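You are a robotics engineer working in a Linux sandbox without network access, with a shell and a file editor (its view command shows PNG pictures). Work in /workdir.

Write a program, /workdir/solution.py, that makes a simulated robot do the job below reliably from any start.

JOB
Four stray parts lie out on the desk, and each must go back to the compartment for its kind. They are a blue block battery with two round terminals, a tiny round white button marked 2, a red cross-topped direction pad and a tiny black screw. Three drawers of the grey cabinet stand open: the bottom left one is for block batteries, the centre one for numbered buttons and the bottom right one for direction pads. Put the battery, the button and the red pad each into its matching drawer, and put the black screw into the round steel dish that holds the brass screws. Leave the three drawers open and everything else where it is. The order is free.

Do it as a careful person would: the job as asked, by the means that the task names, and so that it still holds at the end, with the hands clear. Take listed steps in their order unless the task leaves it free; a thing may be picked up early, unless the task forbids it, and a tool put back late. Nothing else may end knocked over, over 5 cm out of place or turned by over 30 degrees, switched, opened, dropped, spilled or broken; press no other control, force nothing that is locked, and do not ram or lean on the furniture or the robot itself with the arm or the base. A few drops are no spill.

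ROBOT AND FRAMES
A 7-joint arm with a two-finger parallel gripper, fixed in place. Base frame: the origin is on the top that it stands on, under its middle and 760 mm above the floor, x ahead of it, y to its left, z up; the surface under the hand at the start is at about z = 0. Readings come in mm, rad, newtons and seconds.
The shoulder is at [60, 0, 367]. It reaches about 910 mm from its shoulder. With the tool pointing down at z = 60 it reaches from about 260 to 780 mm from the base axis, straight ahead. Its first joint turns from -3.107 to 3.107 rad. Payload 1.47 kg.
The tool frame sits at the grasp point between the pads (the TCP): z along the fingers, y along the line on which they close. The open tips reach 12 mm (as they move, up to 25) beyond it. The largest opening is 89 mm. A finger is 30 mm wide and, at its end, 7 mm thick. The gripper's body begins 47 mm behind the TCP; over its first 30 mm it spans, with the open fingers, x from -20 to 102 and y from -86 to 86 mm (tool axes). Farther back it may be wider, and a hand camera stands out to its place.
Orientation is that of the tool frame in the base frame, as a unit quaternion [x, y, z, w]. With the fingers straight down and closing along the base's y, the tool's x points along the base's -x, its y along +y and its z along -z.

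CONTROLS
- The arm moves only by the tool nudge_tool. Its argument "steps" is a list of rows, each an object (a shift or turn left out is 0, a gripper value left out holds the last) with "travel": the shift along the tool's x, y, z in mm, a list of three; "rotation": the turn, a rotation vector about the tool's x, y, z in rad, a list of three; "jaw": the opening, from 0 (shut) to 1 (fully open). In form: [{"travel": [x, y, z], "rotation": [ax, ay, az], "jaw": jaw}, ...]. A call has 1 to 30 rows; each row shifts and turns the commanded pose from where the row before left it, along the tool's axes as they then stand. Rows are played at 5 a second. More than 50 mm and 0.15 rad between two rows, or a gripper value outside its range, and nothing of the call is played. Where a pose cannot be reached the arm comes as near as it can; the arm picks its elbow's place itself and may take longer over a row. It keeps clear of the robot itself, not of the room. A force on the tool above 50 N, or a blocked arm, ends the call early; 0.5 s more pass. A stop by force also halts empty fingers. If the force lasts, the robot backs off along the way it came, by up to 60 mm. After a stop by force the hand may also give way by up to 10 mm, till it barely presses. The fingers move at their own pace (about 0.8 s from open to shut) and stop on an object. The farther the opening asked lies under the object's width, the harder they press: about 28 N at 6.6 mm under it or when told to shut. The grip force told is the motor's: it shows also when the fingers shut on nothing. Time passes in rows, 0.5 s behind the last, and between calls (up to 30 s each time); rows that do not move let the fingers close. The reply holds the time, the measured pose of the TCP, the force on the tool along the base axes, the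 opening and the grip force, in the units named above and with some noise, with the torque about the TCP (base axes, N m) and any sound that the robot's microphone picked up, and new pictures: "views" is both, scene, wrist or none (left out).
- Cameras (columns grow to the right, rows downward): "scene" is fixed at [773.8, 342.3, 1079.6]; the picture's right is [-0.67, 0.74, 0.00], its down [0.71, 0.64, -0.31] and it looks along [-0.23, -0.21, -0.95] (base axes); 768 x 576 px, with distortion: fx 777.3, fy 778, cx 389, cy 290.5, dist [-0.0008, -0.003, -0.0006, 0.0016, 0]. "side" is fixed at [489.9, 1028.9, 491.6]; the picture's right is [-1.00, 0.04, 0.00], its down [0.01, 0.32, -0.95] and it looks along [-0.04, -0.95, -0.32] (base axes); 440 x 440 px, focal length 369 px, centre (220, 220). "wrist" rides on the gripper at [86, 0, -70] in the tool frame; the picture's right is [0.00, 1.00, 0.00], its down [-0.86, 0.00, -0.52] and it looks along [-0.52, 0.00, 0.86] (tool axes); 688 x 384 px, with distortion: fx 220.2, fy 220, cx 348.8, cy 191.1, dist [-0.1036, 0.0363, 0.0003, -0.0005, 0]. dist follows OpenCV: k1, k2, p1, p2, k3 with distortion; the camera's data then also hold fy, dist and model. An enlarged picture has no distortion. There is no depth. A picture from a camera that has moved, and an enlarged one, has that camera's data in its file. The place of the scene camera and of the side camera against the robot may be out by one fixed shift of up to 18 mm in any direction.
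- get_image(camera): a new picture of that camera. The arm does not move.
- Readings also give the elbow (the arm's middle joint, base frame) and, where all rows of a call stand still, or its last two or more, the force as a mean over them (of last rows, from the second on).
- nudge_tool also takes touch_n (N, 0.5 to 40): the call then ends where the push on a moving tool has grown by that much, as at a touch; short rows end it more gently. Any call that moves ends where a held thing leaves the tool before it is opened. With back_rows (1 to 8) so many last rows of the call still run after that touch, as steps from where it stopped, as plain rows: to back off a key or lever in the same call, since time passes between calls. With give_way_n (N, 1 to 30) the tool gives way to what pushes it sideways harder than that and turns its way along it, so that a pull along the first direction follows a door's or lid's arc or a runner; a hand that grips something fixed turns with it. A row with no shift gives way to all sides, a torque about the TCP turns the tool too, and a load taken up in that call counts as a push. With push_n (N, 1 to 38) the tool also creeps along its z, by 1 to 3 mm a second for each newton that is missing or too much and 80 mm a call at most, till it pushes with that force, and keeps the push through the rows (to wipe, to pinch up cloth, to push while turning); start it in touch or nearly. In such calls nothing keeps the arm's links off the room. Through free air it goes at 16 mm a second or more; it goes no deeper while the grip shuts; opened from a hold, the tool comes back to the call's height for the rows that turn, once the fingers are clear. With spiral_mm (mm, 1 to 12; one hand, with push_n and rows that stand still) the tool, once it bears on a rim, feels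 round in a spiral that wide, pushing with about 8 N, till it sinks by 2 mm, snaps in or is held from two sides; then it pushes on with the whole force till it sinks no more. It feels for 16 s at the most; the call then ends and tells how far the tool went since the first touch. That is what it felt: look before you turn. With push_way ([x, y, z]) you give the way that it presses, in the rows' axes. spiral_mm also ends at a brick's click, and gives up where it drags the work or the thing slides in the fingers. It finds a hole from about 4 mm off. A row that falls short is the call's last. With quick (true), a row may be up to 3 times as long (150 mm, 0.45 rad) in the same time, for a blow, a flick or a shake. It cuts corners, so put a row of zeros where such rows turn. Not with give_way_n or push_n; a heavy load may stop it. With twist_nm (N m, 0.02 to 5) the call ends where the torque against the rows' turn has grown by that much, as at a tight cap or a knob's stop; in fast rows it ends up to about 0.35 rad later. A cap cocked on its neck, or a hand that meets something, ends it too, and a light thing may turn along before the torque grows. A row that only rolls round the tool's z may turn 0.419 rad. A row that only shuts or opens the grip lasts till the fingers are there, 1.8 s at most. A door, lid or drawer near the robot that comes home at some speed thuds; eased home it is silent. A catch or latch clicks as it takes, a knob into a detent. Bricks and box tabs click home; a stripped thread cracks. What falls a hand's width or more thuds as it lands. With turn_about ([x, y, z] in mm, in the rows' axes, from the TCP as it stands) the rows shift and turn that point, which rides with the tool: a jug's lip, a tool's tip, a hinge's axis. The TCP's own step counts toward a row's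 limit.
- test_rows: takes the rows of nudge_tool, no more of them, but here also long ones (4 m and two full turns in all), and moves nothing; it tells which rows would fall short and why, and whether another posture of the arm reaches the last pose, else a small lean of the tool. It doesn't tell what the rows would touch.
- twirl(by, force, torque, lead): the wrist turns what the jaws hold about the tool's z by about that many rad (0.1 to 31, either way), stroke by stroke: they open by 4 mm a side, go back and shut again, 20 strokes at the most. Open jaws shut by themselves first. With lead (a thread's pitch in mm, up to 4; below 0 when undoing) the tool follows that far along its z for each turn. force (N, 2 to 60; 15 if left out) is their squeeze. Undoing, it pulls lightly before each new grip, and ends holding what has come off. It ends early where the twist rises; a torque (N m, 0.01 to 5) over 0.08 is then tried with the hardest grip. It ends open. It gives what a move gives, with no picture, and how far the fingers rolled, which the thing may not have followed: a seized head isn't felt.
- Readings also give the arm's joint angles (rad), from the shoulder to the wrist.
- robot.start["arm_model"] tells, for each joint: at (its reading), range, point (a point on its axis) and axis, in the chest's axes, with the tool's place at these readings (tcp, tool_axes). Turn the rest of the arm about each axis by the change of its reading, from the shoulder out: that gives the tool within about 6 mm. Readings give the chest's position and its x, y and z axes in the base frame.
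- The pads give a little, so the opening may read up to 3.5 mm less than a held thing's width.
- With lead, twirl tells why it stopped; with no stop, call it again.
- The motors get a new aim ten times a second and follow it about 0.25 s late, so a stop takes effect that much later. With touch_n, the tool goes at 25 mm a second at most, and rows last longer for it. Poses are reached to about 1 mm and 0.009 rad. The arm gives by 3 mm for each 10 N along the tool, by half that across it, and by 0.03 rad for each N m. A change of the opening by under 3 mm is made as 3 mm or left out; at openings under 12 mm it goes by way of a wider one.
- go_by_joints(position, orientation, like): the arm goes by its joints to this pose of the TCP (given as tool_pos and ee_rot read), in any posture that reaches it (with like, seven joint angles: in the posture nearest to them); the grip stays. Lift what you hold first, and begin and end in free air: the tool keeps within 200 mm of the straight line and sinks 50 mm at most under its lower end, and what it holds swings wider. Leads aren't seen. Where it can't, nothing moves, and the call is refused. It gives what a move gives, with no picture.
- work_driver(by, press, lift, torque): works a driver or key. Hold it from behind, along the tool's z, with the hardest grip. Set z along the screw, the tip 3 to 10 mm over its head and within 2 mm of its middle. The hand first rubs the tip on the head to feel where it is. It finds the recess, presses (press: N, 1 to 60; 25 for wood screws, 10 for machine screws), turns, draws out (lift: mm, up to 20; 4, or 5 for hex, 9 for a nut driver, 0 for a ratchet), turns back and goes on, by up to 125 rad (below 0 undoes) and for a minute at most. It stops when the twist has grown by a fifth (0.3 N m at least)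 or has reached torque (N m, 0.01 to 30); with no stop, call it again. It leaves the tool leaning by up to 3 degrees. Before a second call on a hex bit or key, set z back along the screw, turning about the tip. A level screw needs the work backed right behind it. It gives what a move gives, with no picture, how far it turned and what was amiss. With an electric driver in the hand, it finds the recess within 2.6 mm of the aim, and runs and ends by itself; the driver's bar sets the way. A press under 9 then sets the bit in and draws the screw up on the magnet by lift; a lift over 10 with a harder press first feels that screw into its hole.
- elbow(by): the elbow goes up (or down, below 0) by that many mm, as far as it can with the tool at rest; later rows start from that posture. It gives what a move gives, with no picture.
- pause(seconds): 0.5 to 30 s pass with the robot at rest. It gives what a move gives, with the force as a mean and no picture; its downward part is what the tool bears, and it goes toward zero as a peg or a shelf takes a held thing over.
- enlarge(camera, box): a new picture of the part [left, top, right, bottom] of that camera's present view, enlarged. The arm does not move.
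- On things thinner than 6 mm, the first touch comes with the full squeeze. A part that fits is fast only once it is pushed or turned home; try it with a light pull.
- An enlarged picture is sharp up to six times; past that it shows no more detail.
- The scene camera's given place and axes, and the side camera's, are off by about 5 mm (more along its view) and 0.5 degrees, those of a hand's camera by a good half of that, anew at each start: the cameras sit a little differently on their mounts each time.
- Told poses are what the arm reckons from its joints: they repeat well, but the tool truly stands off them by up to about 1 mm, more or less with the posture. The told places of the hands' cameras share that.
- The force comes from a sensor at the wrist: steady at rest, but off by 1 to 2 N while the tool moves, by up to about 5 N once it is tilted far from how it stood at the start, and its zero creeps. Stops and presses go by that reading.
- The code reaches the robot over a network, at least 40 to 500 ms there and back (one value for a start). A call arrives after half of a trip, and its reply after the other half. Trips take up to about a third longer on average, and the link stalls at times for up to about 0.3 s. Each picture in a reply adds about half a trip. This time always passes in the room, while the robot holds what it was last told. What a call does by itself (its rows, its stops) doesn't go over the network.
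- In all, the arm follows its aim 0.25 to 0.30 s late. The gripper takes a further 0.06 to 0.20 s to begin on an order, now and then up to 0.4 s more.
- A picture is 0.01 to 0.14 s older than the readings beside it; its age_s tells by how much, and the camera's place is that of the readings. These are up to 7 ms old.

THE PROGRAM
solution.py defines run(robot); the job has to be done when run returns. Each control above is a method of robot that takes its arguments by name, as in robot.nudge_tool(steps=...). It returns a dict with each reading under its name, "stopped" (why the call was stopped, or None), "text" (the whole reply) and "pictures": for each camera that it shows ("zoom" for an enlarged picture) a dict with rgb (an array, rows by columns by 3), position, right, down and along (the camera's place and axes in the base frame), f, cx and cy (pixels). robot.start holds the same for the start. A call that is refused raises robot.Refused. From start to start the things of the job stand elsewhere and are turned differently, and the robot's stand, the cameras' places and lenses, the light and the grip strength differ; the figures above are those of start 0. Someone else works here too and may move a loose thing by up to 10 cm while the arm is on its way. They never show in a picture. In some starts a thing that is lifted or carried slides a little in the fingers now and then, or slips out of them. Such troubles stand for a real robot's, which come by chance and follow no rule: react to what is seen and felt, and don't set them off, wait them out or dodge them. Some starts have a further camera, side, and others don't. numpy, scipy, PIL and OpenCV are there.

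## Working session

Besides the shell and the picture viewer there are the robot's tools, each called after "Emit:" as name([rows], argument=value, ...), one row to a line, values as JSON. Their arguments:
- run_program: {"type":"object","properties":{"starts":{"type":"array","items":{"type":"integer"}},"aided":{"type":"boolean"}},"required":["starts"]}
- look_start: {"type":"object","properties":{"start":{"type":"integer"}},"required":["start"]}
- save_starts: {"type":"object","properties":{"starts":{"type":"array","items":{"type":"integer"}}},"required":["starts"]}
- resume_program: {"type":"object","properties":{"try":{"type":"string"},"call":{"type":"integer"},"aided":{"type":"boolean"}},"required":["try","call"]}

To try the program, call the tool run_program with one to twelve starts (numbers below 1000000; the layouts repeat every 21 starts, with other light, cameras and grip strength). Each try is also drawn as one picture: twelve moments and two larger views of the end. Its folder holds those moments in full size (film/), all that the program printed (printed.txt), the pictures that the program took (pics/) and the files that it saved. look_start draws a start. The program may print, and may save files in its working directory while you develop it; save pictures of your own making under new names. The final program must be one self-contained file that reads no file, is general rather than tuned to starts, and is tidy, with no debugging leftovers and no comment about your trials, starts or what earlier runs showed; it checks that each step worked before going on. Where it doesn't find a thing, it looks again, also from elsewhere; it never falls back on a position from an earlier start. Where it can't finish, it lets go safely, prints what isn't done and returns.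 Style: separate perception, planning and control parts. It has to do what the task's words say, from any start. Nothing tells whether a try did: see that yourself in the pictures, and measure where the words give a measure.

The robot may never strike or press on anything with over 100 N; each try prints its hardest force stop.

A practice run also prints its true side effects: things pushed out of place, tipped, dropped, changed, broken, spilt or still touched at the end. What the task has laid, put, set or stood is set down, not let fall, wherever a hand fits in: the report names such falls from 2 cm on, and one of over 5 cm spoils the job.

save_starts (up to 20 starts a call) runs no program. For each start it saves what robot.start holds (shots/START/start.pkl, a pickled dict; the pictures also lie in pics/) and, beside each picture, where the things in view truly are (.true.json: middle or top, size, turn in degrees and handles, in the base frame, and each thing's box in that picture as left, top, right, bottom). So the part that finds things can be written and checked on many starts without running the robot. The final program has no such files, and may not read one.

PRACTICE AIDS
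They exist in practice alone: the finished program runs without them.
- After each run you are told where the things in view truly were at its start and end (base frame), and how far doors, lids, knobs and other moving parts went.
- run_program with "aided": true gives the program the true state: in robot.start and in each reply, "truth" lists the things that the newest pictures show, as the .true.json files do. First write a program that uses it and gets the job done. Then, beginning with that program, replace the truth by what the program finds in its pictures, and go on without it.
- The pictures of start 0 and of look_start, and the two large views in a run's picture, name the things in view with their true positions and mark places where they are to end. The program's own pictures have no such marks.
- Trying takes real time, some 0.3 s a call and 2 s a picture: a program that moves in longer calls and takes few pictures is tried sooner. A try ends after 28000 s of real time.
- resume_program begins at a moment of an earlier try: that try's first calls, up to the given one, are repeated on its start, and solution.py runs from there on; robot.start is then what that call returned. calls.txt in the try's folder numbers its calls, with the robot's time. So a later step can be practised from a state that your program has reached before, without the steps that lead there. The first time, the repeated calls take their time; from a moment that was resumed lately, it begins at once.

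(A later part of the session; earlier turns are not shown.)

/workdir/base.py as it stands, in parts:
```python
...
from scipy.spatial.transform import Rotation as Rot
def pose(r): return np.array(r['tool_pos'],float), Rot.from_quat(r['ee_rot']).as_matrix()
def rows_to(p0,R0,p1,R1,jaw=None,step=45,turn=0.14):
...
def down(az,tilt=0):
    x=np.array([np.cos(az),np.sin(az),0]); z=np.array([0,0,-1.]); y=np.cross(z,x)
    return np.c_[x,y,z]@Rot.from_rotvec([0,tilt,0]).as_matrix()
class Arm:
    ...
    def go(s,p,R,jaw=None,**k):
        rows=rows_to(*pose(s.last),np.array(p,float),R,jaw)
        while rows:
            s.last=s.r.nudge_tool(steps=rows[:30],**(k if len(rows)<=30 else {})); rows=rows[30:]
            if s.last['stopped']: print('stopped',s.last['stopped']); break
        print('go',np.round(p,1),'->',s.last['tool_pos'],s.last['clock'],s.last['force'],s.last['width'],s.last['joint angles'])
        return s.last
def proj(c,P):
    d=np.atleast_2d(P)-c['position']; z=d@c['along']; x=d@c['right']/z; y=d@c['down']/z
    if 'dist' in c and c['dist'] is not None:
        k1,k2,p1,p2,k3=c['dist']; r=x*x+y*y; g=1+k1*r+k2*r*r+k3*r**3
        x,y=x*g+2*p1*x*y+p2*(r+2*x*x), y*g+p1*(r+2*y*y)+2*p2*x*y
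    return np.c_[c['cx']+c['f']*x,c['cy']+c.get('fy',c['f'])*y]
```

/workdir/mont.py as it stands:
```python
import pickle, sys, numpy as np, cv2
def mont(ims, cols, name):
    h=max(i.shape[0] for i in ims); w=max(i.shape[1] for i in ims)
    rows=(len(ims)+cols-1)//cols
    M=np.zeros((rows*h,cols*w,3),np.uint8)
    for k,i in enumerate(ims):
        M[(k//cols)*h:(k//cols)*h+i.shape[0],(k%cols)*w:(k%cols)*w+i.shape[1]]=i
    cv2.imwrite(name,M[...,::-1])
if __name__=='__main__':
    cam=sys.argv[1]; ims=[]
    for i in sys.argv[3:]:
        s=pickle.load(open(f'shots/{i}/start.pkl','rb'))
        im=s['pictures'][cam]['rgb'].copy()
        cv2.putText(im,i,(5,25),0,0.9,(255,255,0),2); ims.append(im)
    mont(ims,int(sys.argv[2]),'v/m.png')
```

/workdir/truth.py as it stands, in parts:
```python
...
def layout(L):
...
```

Emit:
run_program(starts=[0], aided=true)

```text
start 0: the program ran to its end; ended at 33 s after 24 calls; force stops 0; side effects: none; picture: runs/004_start0/film.png
truly, at the start (base frame, mm): block battery middle [570.0, 398.0, 24.0], turned 11.0 degrees; bottom left spares cabinet drawer inside top [864.0, 198.0, 12.0], turned -135.0 degrees; face button middle [454.0, 144.0, 5.0], turned 61.0 degrees; middle middle spares cabinet drawer inside top [782.0, 116.0, 89.0], turned -135.0 degrees; red direction pad middle [591.0, 93.0, 4.0], turned -26.0 degrees; bottom right spares cabinet drawer inside top [700.0, 34.0, 12.0], turned -135.0 degrees; screw dish middle [245.0, 188.0, 12.0], turned 125.0 degrees; repair card middle [431.0, 460.0, 0.0], turned -135.0 degrees; rubber stamp middle [544.0, 573.0, 39.0], turned -135.0 degrees; open ink pad middle [601.0, 488.0, 6.0], turned -135.0 degrees
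truly, at the end (base frame, mm): block battery middle [570.0, 398.0, 24.0], turned 11.0 degrees; bottom left spares cabinet drawer inside top [864.0, 198.0, 12.0], turned -135.0 degrees; middle middle spares cabinet drawer inside top [782.0, 116.0, 89.0], turned -135.0 degrees; red direction pad middle [591.0, 93.0, 4.0], turned -26.0 degrees; bottom right spares cabinet drawer inside top [700.0, 34.0, 12.0], turned -135.0 degrees; screw dish middle [245.0, 188.0, 12.0], turned 125.0 degrees; face button middle [770.0, 160.0, 94.0], turned -135.0 degrees; middle middle spares cabinet drawer middle [781.0, 117.0, 107.0], slid to 120.0 (shut 0.0, open 125.0); face button middle [767.0, 100.0, 94.0], turned -135.0 degrees; face button middle [798.0, 131.0, 94.0], turned -135.0 degrees; top middle spares cabinet drawer middle [866.0, 32.0, 184.0], slid to 0.0 (shut 0.0, open 125.0); spare grey-faced rumble motor middle [942.0, 148.0, 176.0], turned -135.0 degrees; top right spares cabinet drawer middle [784.0, -50.0, 184.0], slid to 0.0 (shut 0.0, open 125.0); top left spares cabinet drawer middle [948.0, 114.0, 184.0], slid to 0.0 (shut 0.0, open 125.0); black direction pad middle [688.0, 78.0, 16.0], turned -135.0 degrees; block battery middle [852.0, 242.0, 36.0], turned -135.0 degrees
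truly, parts that move: middle middle spares cabinet drawer slides from 0 (shut) to 125 (open) mm: 120 at the start, 120 to 120 on the way, 120 at the end; bottom right spares cabinet drawer slides from 0 (shut) to 125 (open) mm: 120 at the start, 120 to 120 on the way, 120 at the end; charge key slides from 0 (shut) to 2 (open) mm: -0 at the start, -0 to -0 on the way, -0 at the end; bottom left spares cabinet drawer slides from 0 (shut) to 125 (open) mm: 120 at the start, 120 to 120 on the way, 120 at the end; top middle spares cabinet drawer slides from 0 (shut) to 125 (open) mm: 0 at the start, 0 to 0 on the way, 0 at the end; top right spares cabinet drawer slides from 0 (shut) to 125 (open) mm: 0 at the start, 0 to 0 on the way, 0 at the end; top left spares cabinet drawer slides from 0 (shut) to 125 (open) mm: 0 at the start, 0 to 0 on the way, 0 at the end
go [490 450 330] -> [489.3, 450.2, 331.0] 2.3 [-0.1, 0.1, 0.1] 26.5 [0.733, 0.539, 0.108, 1.295, -0.058, 1.311, -2.299]
go [490 450 330] -> [490.2, 449.1, 329.5] 5.9 [-0.3, 0.0, -0.1] 26.5 [0.909, 0.541, -0.148, 1.299, 0.084, 1.307, -0.808]
go [490 450 330] -> [490.2, 451.0, 329.1] 8.6 [0.0, -0.1, 0.0] 53.3 [0.915, 0.546, -0.15, 1.293, 0.077, 1.307, -0.805]
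go [584.  384.7 130. ] -> [584.8, 384.9, 131.3] 11.8 [0.0, -0.1, 0.1] 88.7 [0.649, 0.846, -0.024, 1.368, 0.024, 0.925, -1.744]
go [506.2 123.1 130. ] -> [505.6, 122.7, 129.3] 15.5 [-0.2, -0.1, -0.3] 88.7 [0.351, 0.323, -0.079, 2.271, 0.045, 0.553, -2.119]
go [364.8 165.5 200. ] -> [364.8, 165.6, 199.8] 18.3 [-0.4, 0.1, 0.0] 88.7 [0.518, -0.192, -0.021, 2.655, -0.009, 0.681, -1.063]
go [569.9 186.7 250. ] -> [570.3, 187.7, 250.8] 21.0 [-0.5, -0.2, -0.1] 88.7 [0.407, 0.325, -0.061, 1.85, 0.028, 0.972, -2.026]
go [675.9 222.1 170. ] -> [675.8, 220.7, 170.1] 23.6 [-0.2, 0.2, 0.4] 88.7 [0.77, 0.747, -0.356, 1.602, -0.529, 0.726, -1.445]
go [654.7 243.3 250. ] -> [654.6, 244.5, 250.2] 27.9 [-0.1, -0.2, 0.0] 88.7 [0.616, 0.698, -0.332, 1.306, 0.223, 1.182, -0.52]
go [711.3 186.7 250. ] -> [711.3, 186.2, 249.6] 31.1 [-0.4, 0.1, 0.1] 88.7 [1.014, 0.852, -0.871, 1.459, 0.204, 0.85, 1.084]
```

```bash
cd /workdir; python3 - <<'E'
import pickle, cv2, numpy as np
from mont import mont
S=pickle.load(open('runs/004_start0/S.pkl','rb'))
Z=lambda n:S[n]['pictures']['zoom']['rgb']
g=lambda im:(255*(im/255.)**0.7).astype(np.uint8)
mont([g(Z(n)) for n in ('bat','fing','but','pad','dish','plate')],2,'v/m.png')
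mont([g(Z(n)) for n in ('front','top','topL','topM','topR')]+[g(S['f']['pictures']['wrist']['rgb'])],2,'v/m2.png')
# gripper silhouettes rectified into the tool frame, 2.5 px per mm, grid each 10 mm
from base import *
S0=pickle.load(open('runs/003_start0/S.pkl','rb'))
out=[]
for n,ax in (('g0',0),('g1',1),('g2',1)):
    r=S[n];c=r['pictures']['zoom'];p,R=r['pose']
    A,B=np.meshgrid(np.arange(-80 if ax==0 else -90,120 if ax==0 else 90,0.4),np.arange(-170,40,0.4))
    P=p+A[...,None]*R[:,ax]+B[...,None]*R[:,2]
    q=proj(c,P.reshape(-1,3)).reshape(*A.shape,2).astype(np.float32)
    im=g(g(cv2.remap(c['rgb'],q[...,0],q[...,1],cv2.INTER_CUBIC)))
    for k in range(0,im.shape[1],25): im[::3,k]=(255,0,0) if abs(A[0,k])<1 else (255,255,0)
    for k in range(0,im.shape[0],25): im[k,::3]=(255,0,0) if abs(B[k,0])<1 else (255,255,0)
    out.append(im)
mont(out,3,'v/m3.png')
E
```

```text
(no output)
```

View /workdir/v/m.png

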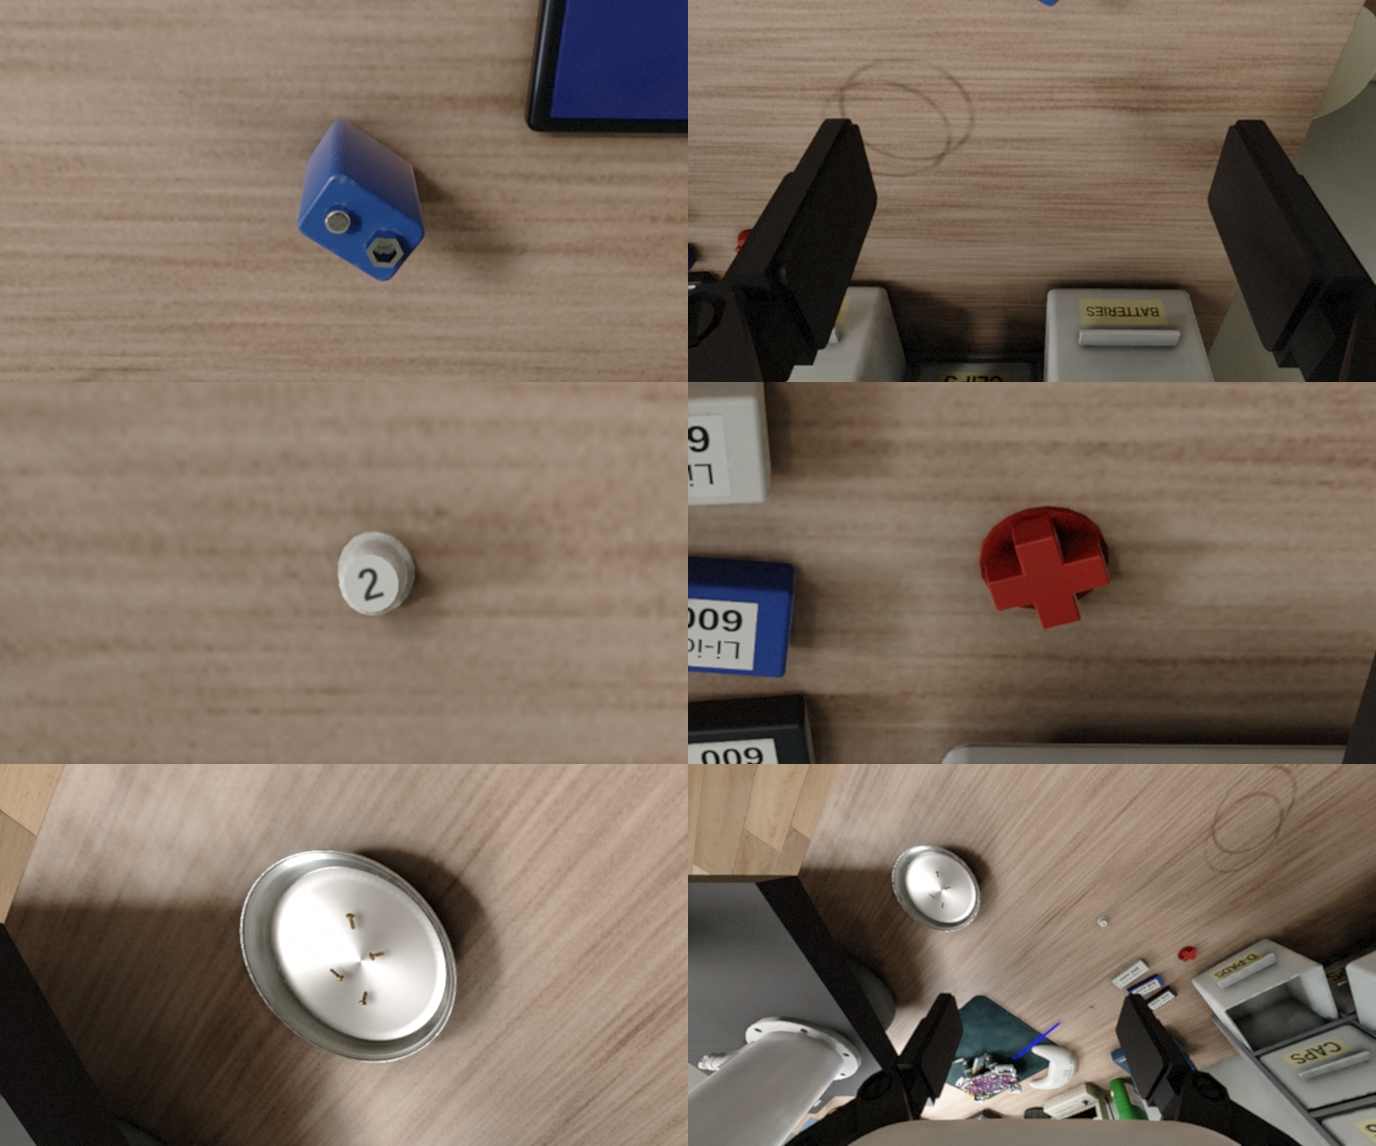

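View /workdir/v/m2.png

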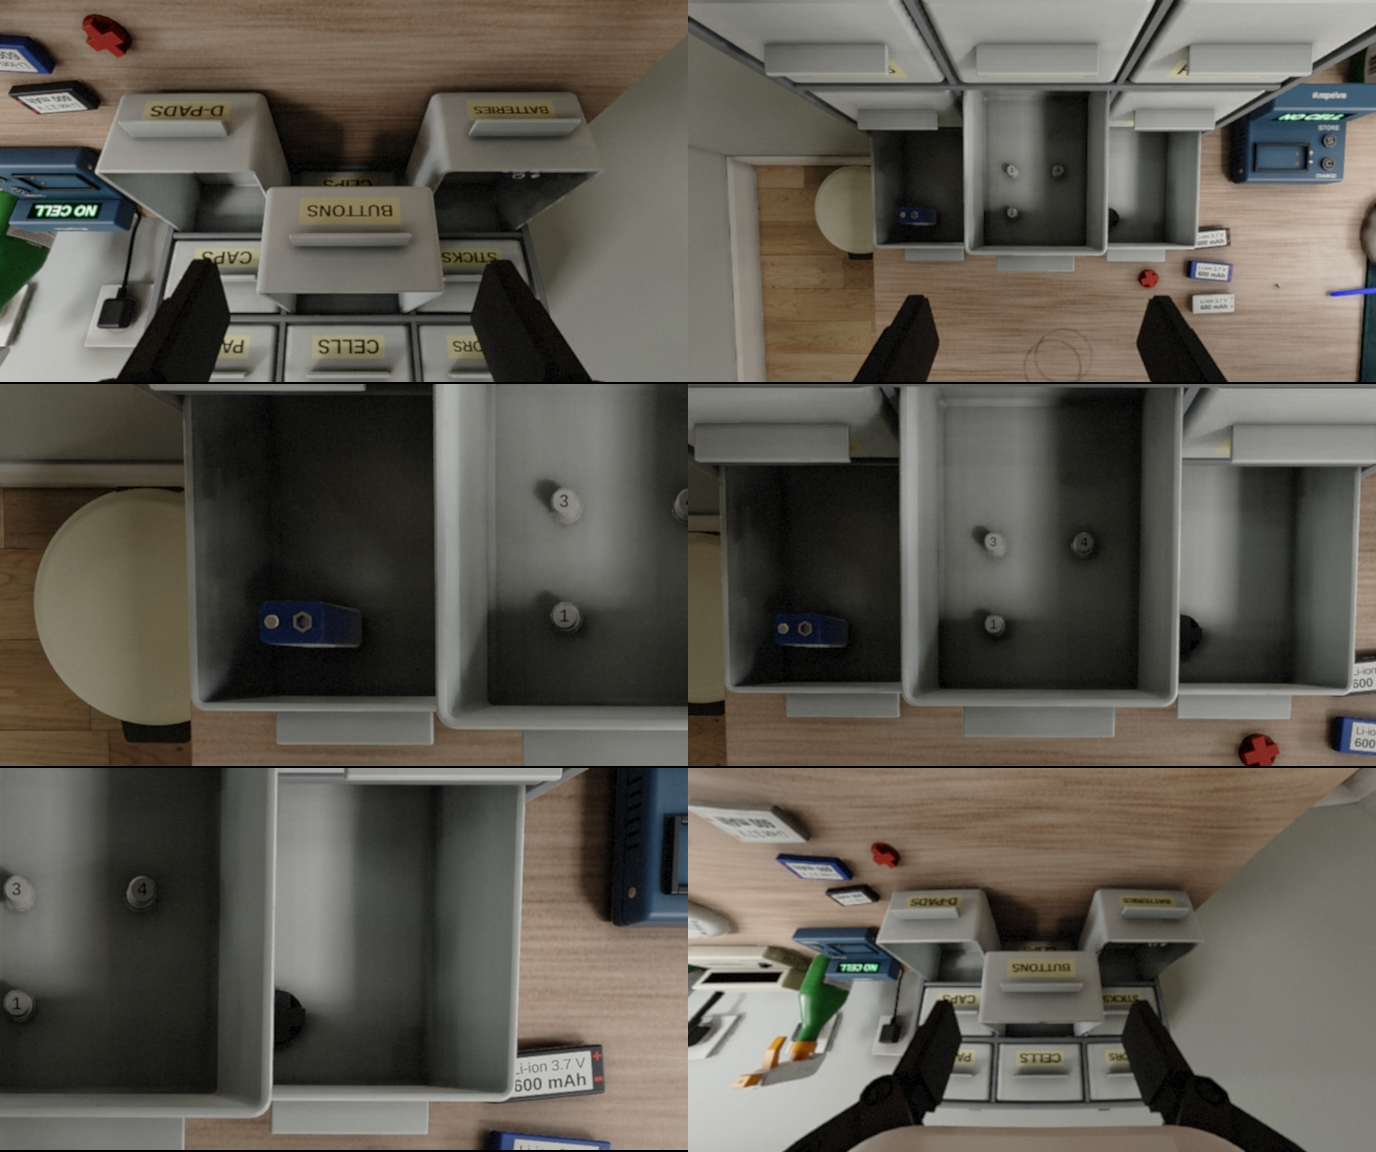

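View /workdir/v/m3.png

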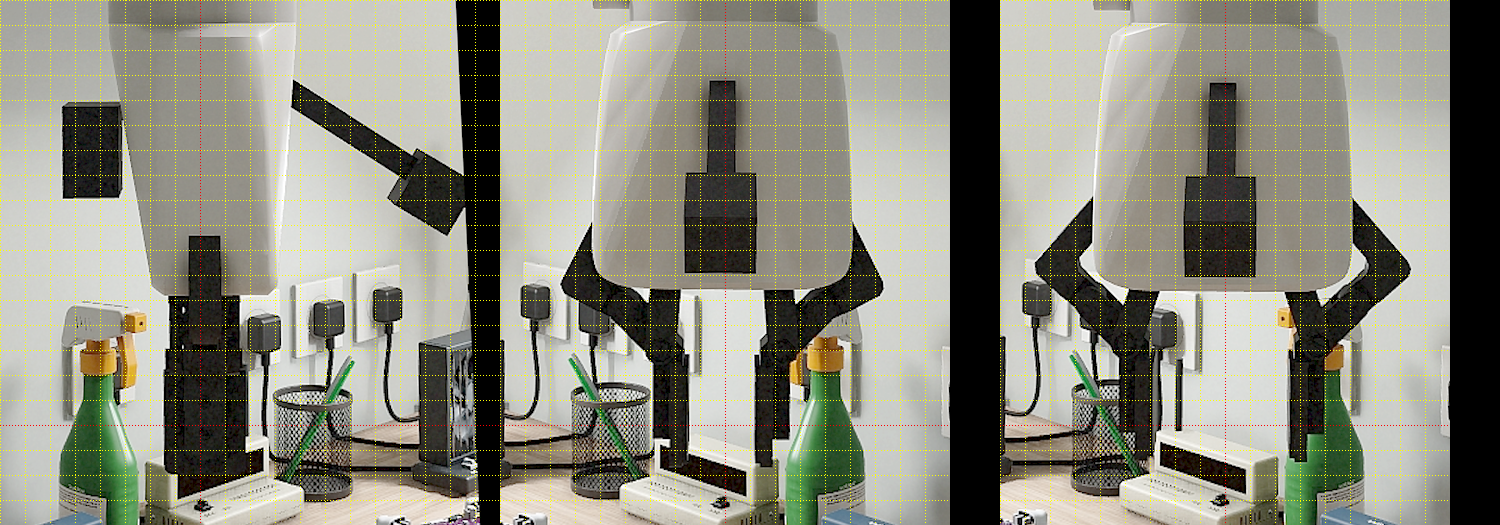

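```bash
cd /workdir; python3 - <<'E'
import pickle, cv2, numpy as np
from base import *
from mont import mont
np.set_printoptions(suppress=True,precision=3,linewidth=200)
ims=[]
for i in range(0,40,3):
    s=pickle.load(open(f'shots/{i}/start.pkl','rb'));c=s['pictures']['wrist'];p,R=pose(s)
    print(i,(R.T@(c['position']-p)).round(1),R.T@c['along'],c['f'],c['cx'],c['cy'],c['rgb'].shape,c['dist'][:2],s['width'],np.median(c['rgb'].reshape(-1,3),0), np.round(s['joint angles'],2))
    im=(255*(c['rgb']/255.)**0.6).astype(np.uint8)
    k=3; im=cv2.resize(im[200:330,200:500],None,fx=k/2,fy=k/2,interpolation=cv2.INTER_CUBIC)
    for sy in(-1,1):
        for x,y in((15,44.4),(15,51.4),(-15,44.4)):
            q=(proj(c,p+R@[x,sy*y,12])[0]-[200,200]+.5)*k/2
            cv2.circle(im,tuple(int(a) for a in q),2,(255,0,0),-1)
    ims.append(im)
mont(ims[:9],3,'v/m.png')
E
```

```text
0 [ 88.    0.6 -70.7] [-0.518  0.001  0.855] 220.2 348.8 191.1 (384, 688, 3) [-0.104  0.036] 88.7 [99. 86. 69.] [ 0.77  0.06  0.13  1.83 -0.01  1.25 -2.24]
3 [ 85.1  -1.2 -70.2] [-0.516  0.002  0.857] 220.2 348.8 191.1 (384, 688, 3) [-0.104  0.036] 88.9 [101.  94.  76.] [ 0.42 -0.03  0.08  1.69  0.    1.48 -2.64]
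6 [ 88.2   0.1 -70.3] [-0.516 -0.     0.856] 220.2 348.8 191.1 (384, 688, 3) [-0.104  0.036] 88.8 [123. 107.  89.] [ 0.65 -0.21  0.12  1.99  0.03  1.36 -2.38]
9 [ 87.2  -0.8 -70.2] [-0.515 -0.002  0.857] 220.2 348.8 191.1 (384, 688, 3) [-0.104  0.036] 88.8 [99. 89. 75.] [ 1.23 -0.65 -0.64  2.24 -0.37  1.46 -2.4 ]
12 [ 86.6  -1.3 -70.1] [-0.518  0.     0.856] 220.2 348.8 191.1 (384, 688, 3) [-0.104  0.036] 88.8 [87. 82. 70.] [ 0.62 -0.21  0.13  1.92  0.03  1.43 -2.4 ]
15 [ 86.9  -1.3 -70.7] [-0.517  0.     0.856] 220.2 348.8 191.1 (384, 688, 3) [-0.104  0.036] 88.8 [96. 84. 70.] [ 0.62 -0.13  0.1   1.92  0.01  1.35 -2.42]
18 [ 85.   -0.5 -70.1] [-0.518  0.001  0.856] 220.2 348.8 191.1 (384, 688, 3) [-0.104  0.036] 88.8 [121.  88.  63.] [ 0.45  0.01  0.12  1.78  0.    1.35 -2.58]
21 [ 87.1   0.8 -70.5] [-0.516  0.     0.856] 220.2 348.8 191.1 (384, 688, 3) [-0.104  0.036] 88.9 [72. 69. 60.] [-0.68 -0.47  0.1   2.13  0.04  1.48  2.55]
24 [ 86.8   1.2 -70.3] [-0.517  0.001  0.856] 220.2 348.8 191.1 (384, 688, 3) [-0.104  0.036] 88.9 [98. 92. 82.] [ 1.42 -1.02 -0.82  2.12 -0.69  1.8  -2.41]
27 [ 87.   -0.9 -70.4] [-0.518  0.002  0.856] 220.2 348.8 191.1 (384, 688, 3) [-0.104  0.036] 88.8 [134. 115.  98.] [ 0.67  0.02  0.11  1.64 -0.    1.48 -2.37]
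30 [ 86.4  -1.7 -70.5] [-0.518 -0.001  0.855] 220.2 348.8 191.1 (384, 688, 3) [-0.104  0.036] 88.7 [116. 104.  88.] [-0.72 -0.4   0.07  2.18  0.03  1.36  2.48]
33 [ 85.2   0.4 -70.5] [-0.517  0.     0.856] 220.2 348.8 191.1 (384, 688, 3) [-0.104  0.036] 88.7 [71. 64. 58.] [ 1.05 -0.2   0.12  2.1   0.03  1.24 -1.98]
36 [ 85.6   1.4 -70.4] [-0.518  0.     0.855] 220.2 348.8 191.1 (384, 688, 3) [-0.104  0.036] 88.7 [100.  86.  71.] [ 1.   -0.35 -0.37  2.17 -0.13  1.3  -2.46]
39 [ 87.6   0.6 -70.5] [-0.516 -0.     0.857] 220.2 348.8 191.1 (384, 688, 3) [-0.104  0.036] 88.8 [110.  99.  79.] [ 0.64 -0.03  0.17  1.69  0.    1.48 -2.33]
```

View /workdir/v/m.png

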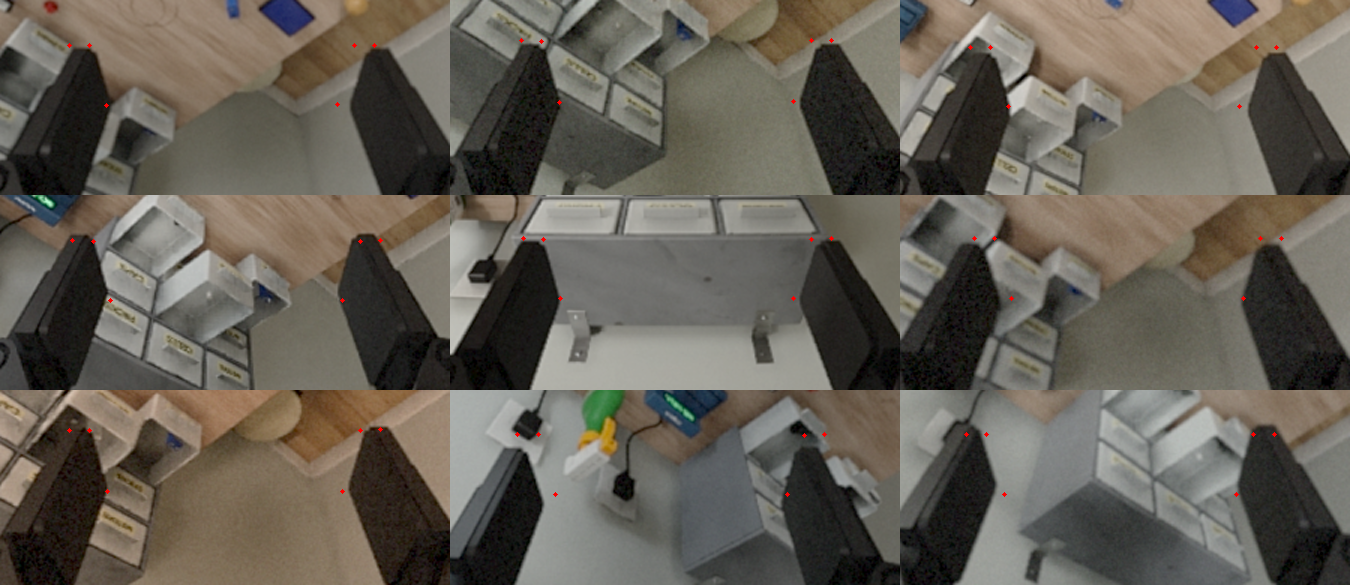

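```bash
cd /workdir; cat > meas.py <<'E'
import pickle, cv2, numpy as np
from base import *
from mont import mont
from scipy.optimize import least_squares
from scipy.ndimage import map_coordinates
np.set_printoptions(suppress=True,precision=2,linewidth=200)
S=pickle.load(open('runs/004_start0/S.pkl','rb'))
o=np.array([782.2,116.2,0.]);u=np.array([-.7071,.7071,0]);Y=np.array([-.7071,-.7071,0]);M=np.c_[u,Y,[0,0,1]]
def cam(n,d=np.zeros(6)):
    r=S[n];c=dict(r['pictures']['zoom']);p,R=r['pose']
    c['position']=c['position']+R@d[:3]; dR=Rot.from_rotvec(R@d[3:]/1000).as_matrix()
    for k in('right','down','along'): c[k]=dR@c[k]
    return c
def tri(obs,d=np.zeros(6)):
    f=lambda P:np.concatenate([proj(cam(n,d),P)[0]-q for n,q in obs])
    r=least_squares(f,[700,100,50.]);return r.x,np.abs(r.fun).max()
# hand-picked corners: (view,pixel)
pts={'ctr top front +Y':[('front',(258,293)),('topM',(1174-688,702-384)),('topR',(270,1114-768))],
'ctr top front -Y':[('front',(444,293)),('topM',(904-688,703-384)),('topL',(440,727-384))],
'right top front +Y':[('front',(97,172)),('topM',(1354-688,692-384)),('topR',(518,1098-768))],
'left top front -Y':[('front',(601,172)),('topM',(726-688,690-384)),('topL',(193,708-384))],
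'ctr handle +Y':[('front',(290,246)),('topM',(1114-688,736-384))],
'ctr handle -Y':[('front',(412,246)),('topM',(964-688,736-384))],
'right handle +Y':[('front',(118,136)),('topR',(428,1133-768))],
'left handle -Y':[('front',(580,135)),('topL',(277,744-384))],
}
for k,ob in pts.items():
    P,e=tri(ob);print(k,M.T@(P-o),round(e,1))
def onplane(n,q,axis,val):
    c=cam(n);d=c['along']+c['right']*(q[0]-c['cx'])/c['f']+c['down']*(q[1]-c['cy'])/c['f']
    a=M.T@(c['position']-o);d=M.T@d;return a+d*(val-a[axis])/d[axis]
for k,q in {'ctr bottom+':(268,187),'ctr bottom-':(433,187),'right bottom':(195,93),'label a':(302,198),'label b':(401,224),'handle root':(350,233)}.items(): print(k,onplane('front',q,0,75.5))
for k,q in {'div z':(350,317),'div y+':(281,340),'div y-':(417,340),'side+':(165,232),'side-':(533,232),'cells label':(313,337)}.items(): print(k,onplane('front',q,0,-45))
E
python3 meas.py
```

```text
ctr top front +Y [ 74.74  54.81 154.04] 9.8
ctr top front -Y [ 75.53 -50.02 153.45] 8.0
right top front +Y [ 74.1  170.24  77.69] 11.1
left top front -Y [  74.67 -165.07   76.85] 4.8
ctr handle +Y [ 90.64  33.61 131.08] 5.9
ctr handle -Y [ 91.38 -31.73 131.15] 7.4
right handle +Y [ 90.24 146.5   58.47] 3.6
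left handle -Y [  91.45 -143.27   58.58] 8.9
ctr bottom+ [75.5  49.39 87.45]
ctr bottom- [ 75.5  -56.28  88.4 ]
right bottom [ 75.5  110.2    9.47]
label a [75.5  27.24 95.38]
label b [ 75.5  -33.79 113.26]
handle root [ 75.5   -2.67 118.72]
div z [-45.    -4.01 157.78]
div y+ [-45.    56.18 176.11]
div y- [-45.   -61.78 176.99]
side+ [-45.   178.45  76.93]
side- [ -45.   -186.37   80.04]
cells label [-45.    28.47 173.92]
```

```bash
cd /workdir; cat > meas2.py <<'E'
exec(open('meas.py').read().split('# hand-picked')[0])
names='hw xf zb zt hhw hx hz lhw lz0 lz1'.split()
x0=np.array([54,75.5,10,77,32,91,55,30.5,18,36]+[0,-2.5,0,0,0,0],float)
def segs(x,n):
    hw,xf,zb,zt,hhw,hx,hz,lhw,lz0,lz1=x[:10];L=[]
    for y,z in((-116,0),(0,77),(116,0)):
        if n in('front','fing'):
            L+=[((xf,y-45,z+zb),(xf,y+45,z+zb)),((xf,y-28,z+lz0),(xf,y+28,z+lz0))]
            L+=[((xf,y+s*lhw,z+lz0+1),(xf,y+s*lhw,z+lz0+12)) for s in(-1,1)]
            if n=='front':
                L+=[((xf-2.5,y-45,z+zt),(xf-2.5,y+45,z+zt))]
                if y==0: L+=[((xf,y-28,z+lz1),(xf,y+28,z+lz1))]
                L+=[((xf-2,y+s*hw,z+zb+5),(xf-2,y+s*hw,z+zt-5)) for s in (-1,1) if y==0 or s*y>0]
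        else:
            L+=[((hx,y-28,z+hz),(hx,y+28,z+hz))]
            L+=[((xf+3,y+s*hhw,z+hz),(hx-1,y+s*hhw,z+hz)) for s in(-1,1)]
            L+=[((-20,y+s*hw,z+zt),(68,y+s*hw,z+zt)) for s in(-1,1) if y==0 or s*y>0]
            if y==0: L+=[((xf,y+36,z+zt),(xf,y+48,z+zt)),((xf,y-36,z+zt),(xf,y-48,z+zt))]
    if n=='fing': L=L[:4]
    L=np.array(L,float);t=np.linspace(0,1,14)[None,:,None]
    P=(L[:,:1]*(1-t)+L[:,1:]*t).reshape(-1,3);D=np.repeat(L[:,1]-L[:,0],14,0)
    return P@M.T+o,D@M.T/np.linalg.norm(D,axis=1)[:,None]
views=['front','top','topM','topL','topR','fing']
x=x0.copy()
for rng in(8,6,4,3,2):
    T={}
    for n in views:
        c=cam(n,x[10:]);P,D=segs(x,n);q=proj(c,P);t=proj(c,P+D)-q;t/=np.linalg.norm(t,axis=1)[:,None];N=np.c_[-t[:,1],t[:,0]]
        im=cv2.GaussianBlur(np.log(c['rgb'].astype(np.float32)+15),(0,0),0.8)
        s=np.arange(-rng-.25,rng+.3,.25);Q=q[:,None]+s[None,:,None]*N[:,None]
        pr=np.stack([map_coordinates(im[...,k],[Q[...,1],Q[...,0]],order=1) for k in range(3)],-1)
        g=np.linalg.norm(pr[:,2:]-pr[:,:-2],axis=-1);k=g.argmax(1)
        ok=(q[:,0]>10)&(q[:,0]<678)&(q[:,1]>10)&(q[:,1]<372)&(k>0)&(k<g.shape[1]-1)&(g.max(1)>0.02)
        T[n]=(q+s[1:-1][k][:,None]*N,N,ok)
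    def res(x):
        out=[(x[10:13])/3,x[13:]/5,(x[:10]-x0[:10])/10]
        for n in views:
            tq,N,ok=T[n];out.append(((proj(cam(n,x[10:]),segs(x,n)[0])-tq)*N).sum(1)[ok])
        return np.concatenate(out)
    r=least_squares(res,x,loss='soft_l1',f_scale=.5);x=r.x
print(dict(zip(names,x[:10].round(1))),x[10:],np.median(abs(r.fun)))
np.save('mount0.npy',x[10:])
d=x[10:]
def onplane(n,q,axis,val,frame='cab'):
    c=cam(n,d);r=c['along']+c['right']*(q[0]-c['cx'])/c['f']+c['down']*(q[1]-c['cy'])/c['f']
    oo,MM={'cab':(o,M),'base':(np.zeros(3),np.eye(3)),'tool':S[n]['pose']}[frame]
    a=MM.T@(c['position']-oo);r=MM.T@r;return a+r*(val-a[axis])/r[axis]
ims=[]
for n in ('front','topM'):
    c=cam(n,d);im=(255*(c['rgb']/255.)**0.6).astype(np.uint8)
    for q in proj(c,segs(x,n)[0]): cv2.circle(im,tuple(int(round(a)) for a in q),1,(255,0,0),-1)
    ims.append(im)
c=cam('fing',d);im=(255*(c['rgb']/255.)**0.5).astype(np.uint8)
ims+=[cv2.resize(im[100:292,20:364],None,fx=2,fy=2,interpolation=cv2.INTER_CUBIC),cv2.resize(im[100:292,344:688],None,fx=2,fy=2,interpolation=cv2.INTER_CUBIC)]
mont(ims,2,'v/m.png')
for k,q in {'L tip in':(162,120),'L tip out':(137,120),'L back':(190,200),'R tip in':(550,121),'R tip out':(575,121),'R back':(520,197)}.items(): print(k,onplane('fing',q,2,12,'tool'))
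for k,q in {'div z':(350,317),'div y+':(281,340),'div y-':(417,340),'side+':(165,232),'side-':(533,232)}.items(): print(k,onplane('front',q,0,-45))
for k,q in {'hand':(350,73),'hand-':(288,73),'hand+':(410,73)}.items(): print(k,onplane('top',q,2,209))
for z in (90,100):
  for k,q in {'pl corner top':(758-688,877-764),'pl corner bot':(800-688,877-764),'pl edge top':(880-688,1060-764),'left':(2,875-764)}.items(): print(k,onplane('plate',q,2,z if 'bot' not in k else z-25,'base'))
E
python3 meas2.py
```

```text
{'hw': np.float64(53.8), 'xf': np.float64(74.7), 'zb': np.float64(7.9), 'zt': np.float64(73.7), 'hhw': np.float64(33.8), 'hx': np.float64(90.8), 'hz': np.float64(46.4), 'lhw': np.float64(26.0), 'lz0': np.float64(21.7), 'lz1': np.float64(28.2)} [ 1.79 -2.8   2.25  2.2  -4.91 -1.86] 0.42371196302844244
L tip in [ 17.04 -46.26  12.  ]
L tip out [ 17.02 -52.2   12.  ]
L back [-11.73 -44.71  12.  ]
R tip in [17.03 45.88 12.  ]
R tip out [17.05 51.81 12.  ]
R back [-10.18  44.41  12.  ]
div z [-45.    -1.25 156.38]
div y+ [-45.    58.92 174.89]
div y- [-45.   -59.11 175.42]
side+ [-45.   181.25  76.17]
side- [ -45.   -183.25   78.19]
hand [-25.56   0.78 209.  ]
hand- [-25.61 -31.52 209.  ]
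hand+ [-25.52  31.95 209.  ]
pl corner top [131.1  220.24  90.  ]
pl corner bot [138.69 215.45  65.  ]
pl edge top [130.66 -39.96  90.  ]
left [ 75.84 221.64  90.  ]
pl corner top [144.  222.2 100. ]
pl corner bot [149.63 217.41  75.  ]
pl edge top [143.58 -23.38 100.  ]
left [ 91.85 223.53 100.  ]
```

View /workdir/v/m.png

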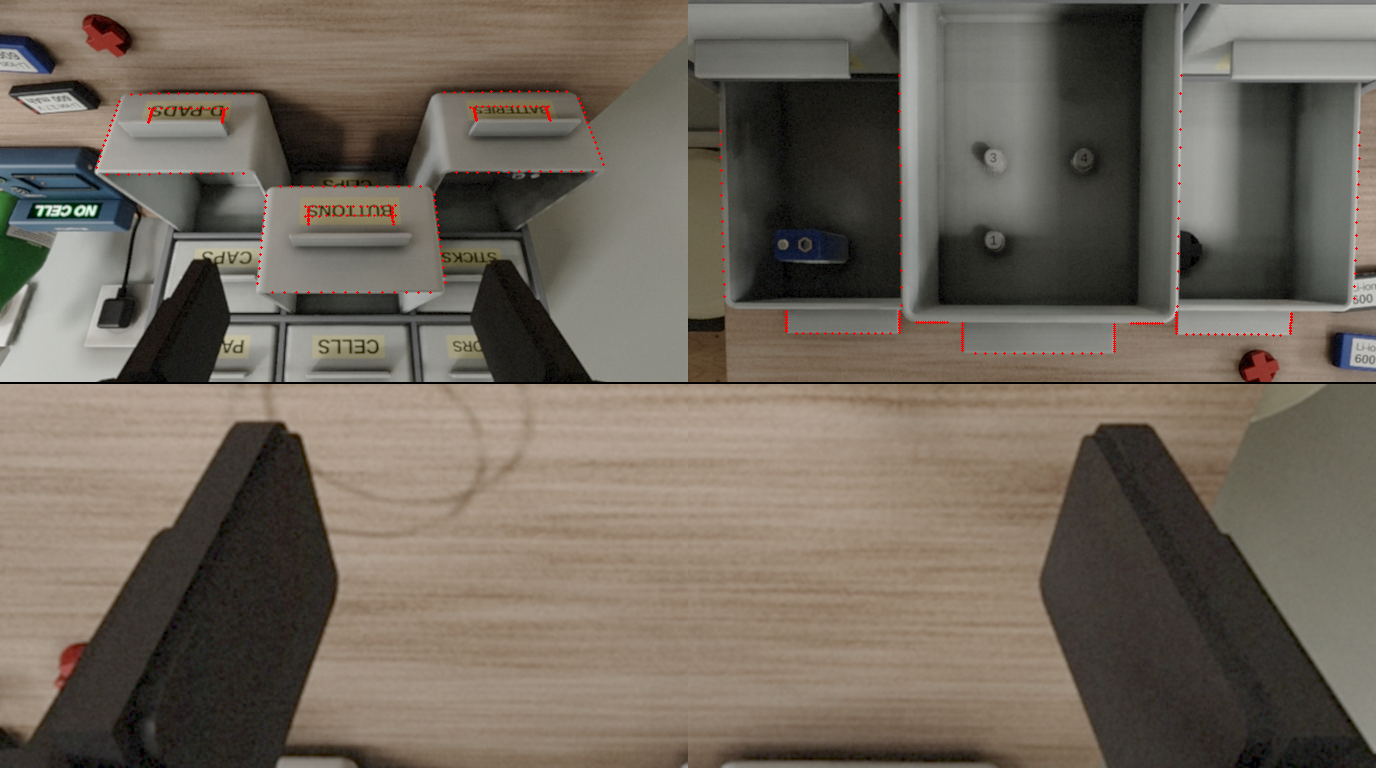

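```bash
cd /workdir; cat > t1.py <<'E'
import pickle, cv2, numpy as np
from base import *
from mont import mont
import truth
ims=[]
for i in (1,11,12,16,18,17):
    s=pickle.load(open(f'shots/{i}/start.pkl','rb'));c=s['pictures']['scene'];im=(255*(c['rgb']/255.)**0.6).astype(np.uint8)
    d,o,u,v=truth.layout(i%21);W=lambda X,Y,z:np.r_[o+X*u-Y*v,z]
    def poly(P,col):
        P=np.array(P,float);P=np.concatenate([np.linspace(P[k],P[(k+1)%len(P)],40) for k in range(len(P))])
        P=P[(P-c['position'])@c['along']>100]
        for q in proj(c,P):
            if abs(q).max()<2000: cv2.circle(im,tuple(int(a) for a in q),1,col,-1)
    poly([(144,222,100),(144,-222,100),(-260,-222,100),(-260,222,100)],(255,0,0))
    poly([W(0,-130,610),W(0,900,610),W(-210,900,610),W(-210,-130,610)],(0,255,0))
    poly([W(-46,-178,237),W(-46,178,237),W(-210,178,237),W(-210,-178,237)],(0,255,255))
    poly([W(550,-215,0),W(550,1500,0),W(-210,1500,0),W(-210,-215,0)],(255,255,0))
    ims.append(cv2.resize(im,None,fx=.7,fy=.7,interpolation=cv2.INTER_AREA))
mont(ims,3,'v/m.png')
E
python3 t1.py
cat base.py > solution.py; cat >> solution.py <<'E'
def run(robot):
    a=Arm(robot); S={}
    def rep(n,r):
        a.last=r;print(n,r['stopped'],r['clock'],r['tool_pos'],r['ee_rot'],r['force'],r['width'],r['gripper_force'],r['joint angles'],[l for l in r['text'].split('\n') if l.split(':')[0] not in r])
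    def zoom(name,P,k,cam='wrist'):
        c=robot.get_image(camera='wrist')['pictures']['wrist']
        H,Wd=c['rgb'].shape[:2]
        q=proj(c,P)[0]; w=Wd/k;h=H/k
        l=np.clip(q[0]-w/2,0,Wd-w);t=np.clip(q[1]-h/2,0,H-h)
        r=robot.enlarge(camera=cam,box=[float(l),float(t),float(l+w),float(t+h)]); r['pose']=pose(a.last); r['w']=a.last['width']; S[name]=r
        print([t for t in r['truth'] if 'small' in t['name']])
    o=np.array([782,116,0.]);u=np.array([-.7071,.7071,0]);v=np.array([.7071,.7071,0])
    W=lambda a,b,c:o+a*u+b*v+[0,0,c]
    R=down(np.radians(-45));quat=lambda R:Rot.from_matrix(R).as_quat().tolist()
    rep('gbj',robot.go_by_joints(position=[463,-21,200],orientation=quat(R),like=[-0.05,0,0,2.2,0,0.9,0.74]))
    t=robot.test_rows(steps=[{'travel':[0,0,150]},{'travel':[600,0,0]}]);print(t)
    t=robot.test_rows(steps=[{'travel':[0,0,150]}]);print(t)
    a.go([463,-21,60],R,0.25);zoom('pre',[463,-21,2],6)
    a.go([463,-21,32],R,0.15)
    rep('touch',robot.nudge_tool(steps=[{'travel':[0,0,1]}]*12,touch_n=2))
    rep('still',robot.nudge_tool(steps=[{}]*2))
    rep('up',robot.nudge_tool(steps=[{'travel':[0,0,-0.7]}]))
    rep('shut',robot.nudge_tool(steps=[{'jaw':0}]))
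    zoom('held0',[463,-21,2],6)
    rep('up',robot.nudge_tool(steps=[{'travel':[0,0,-15]}]*3))
    zoom('held',[463,-21,47],6)
    rep('up',robot.nudge_tool(steps=[{'travel':[0,0,-30]}]*3))
    R=down(np.radians(38))
    rep('gbj',robot.go_by_joints(position=[260,200,160],orientation=quat(R),like=[0.78,-0.3,0,2.8,0,0.6,0.1]))
    zoom('held2',[260,200,137],6)
    a.go([260,200,50],R)
    rep('touch',robot.nudge_tool(steps=[{'travel':[0,0,2]}]*15,touch_n=2))
    rep('up',robot.nudge_tool(steps=[{'travel':[0,0,-1.5]}]))
    rep('open',robot.nudge_tool(steps=[{'jaw':0.15}]))
    rep('up',robot.nudge_tool(steps=[{'travel':[0,0,-25]}]*3))
    rep('open',robot.nudge_tool(steps=[{'jaw':0.8}]))
    zoom('dish',[245,188,10],2.5)
    pickle.dump(S,open('S.pkl','wb'))
E
```

```text
(no output)
```

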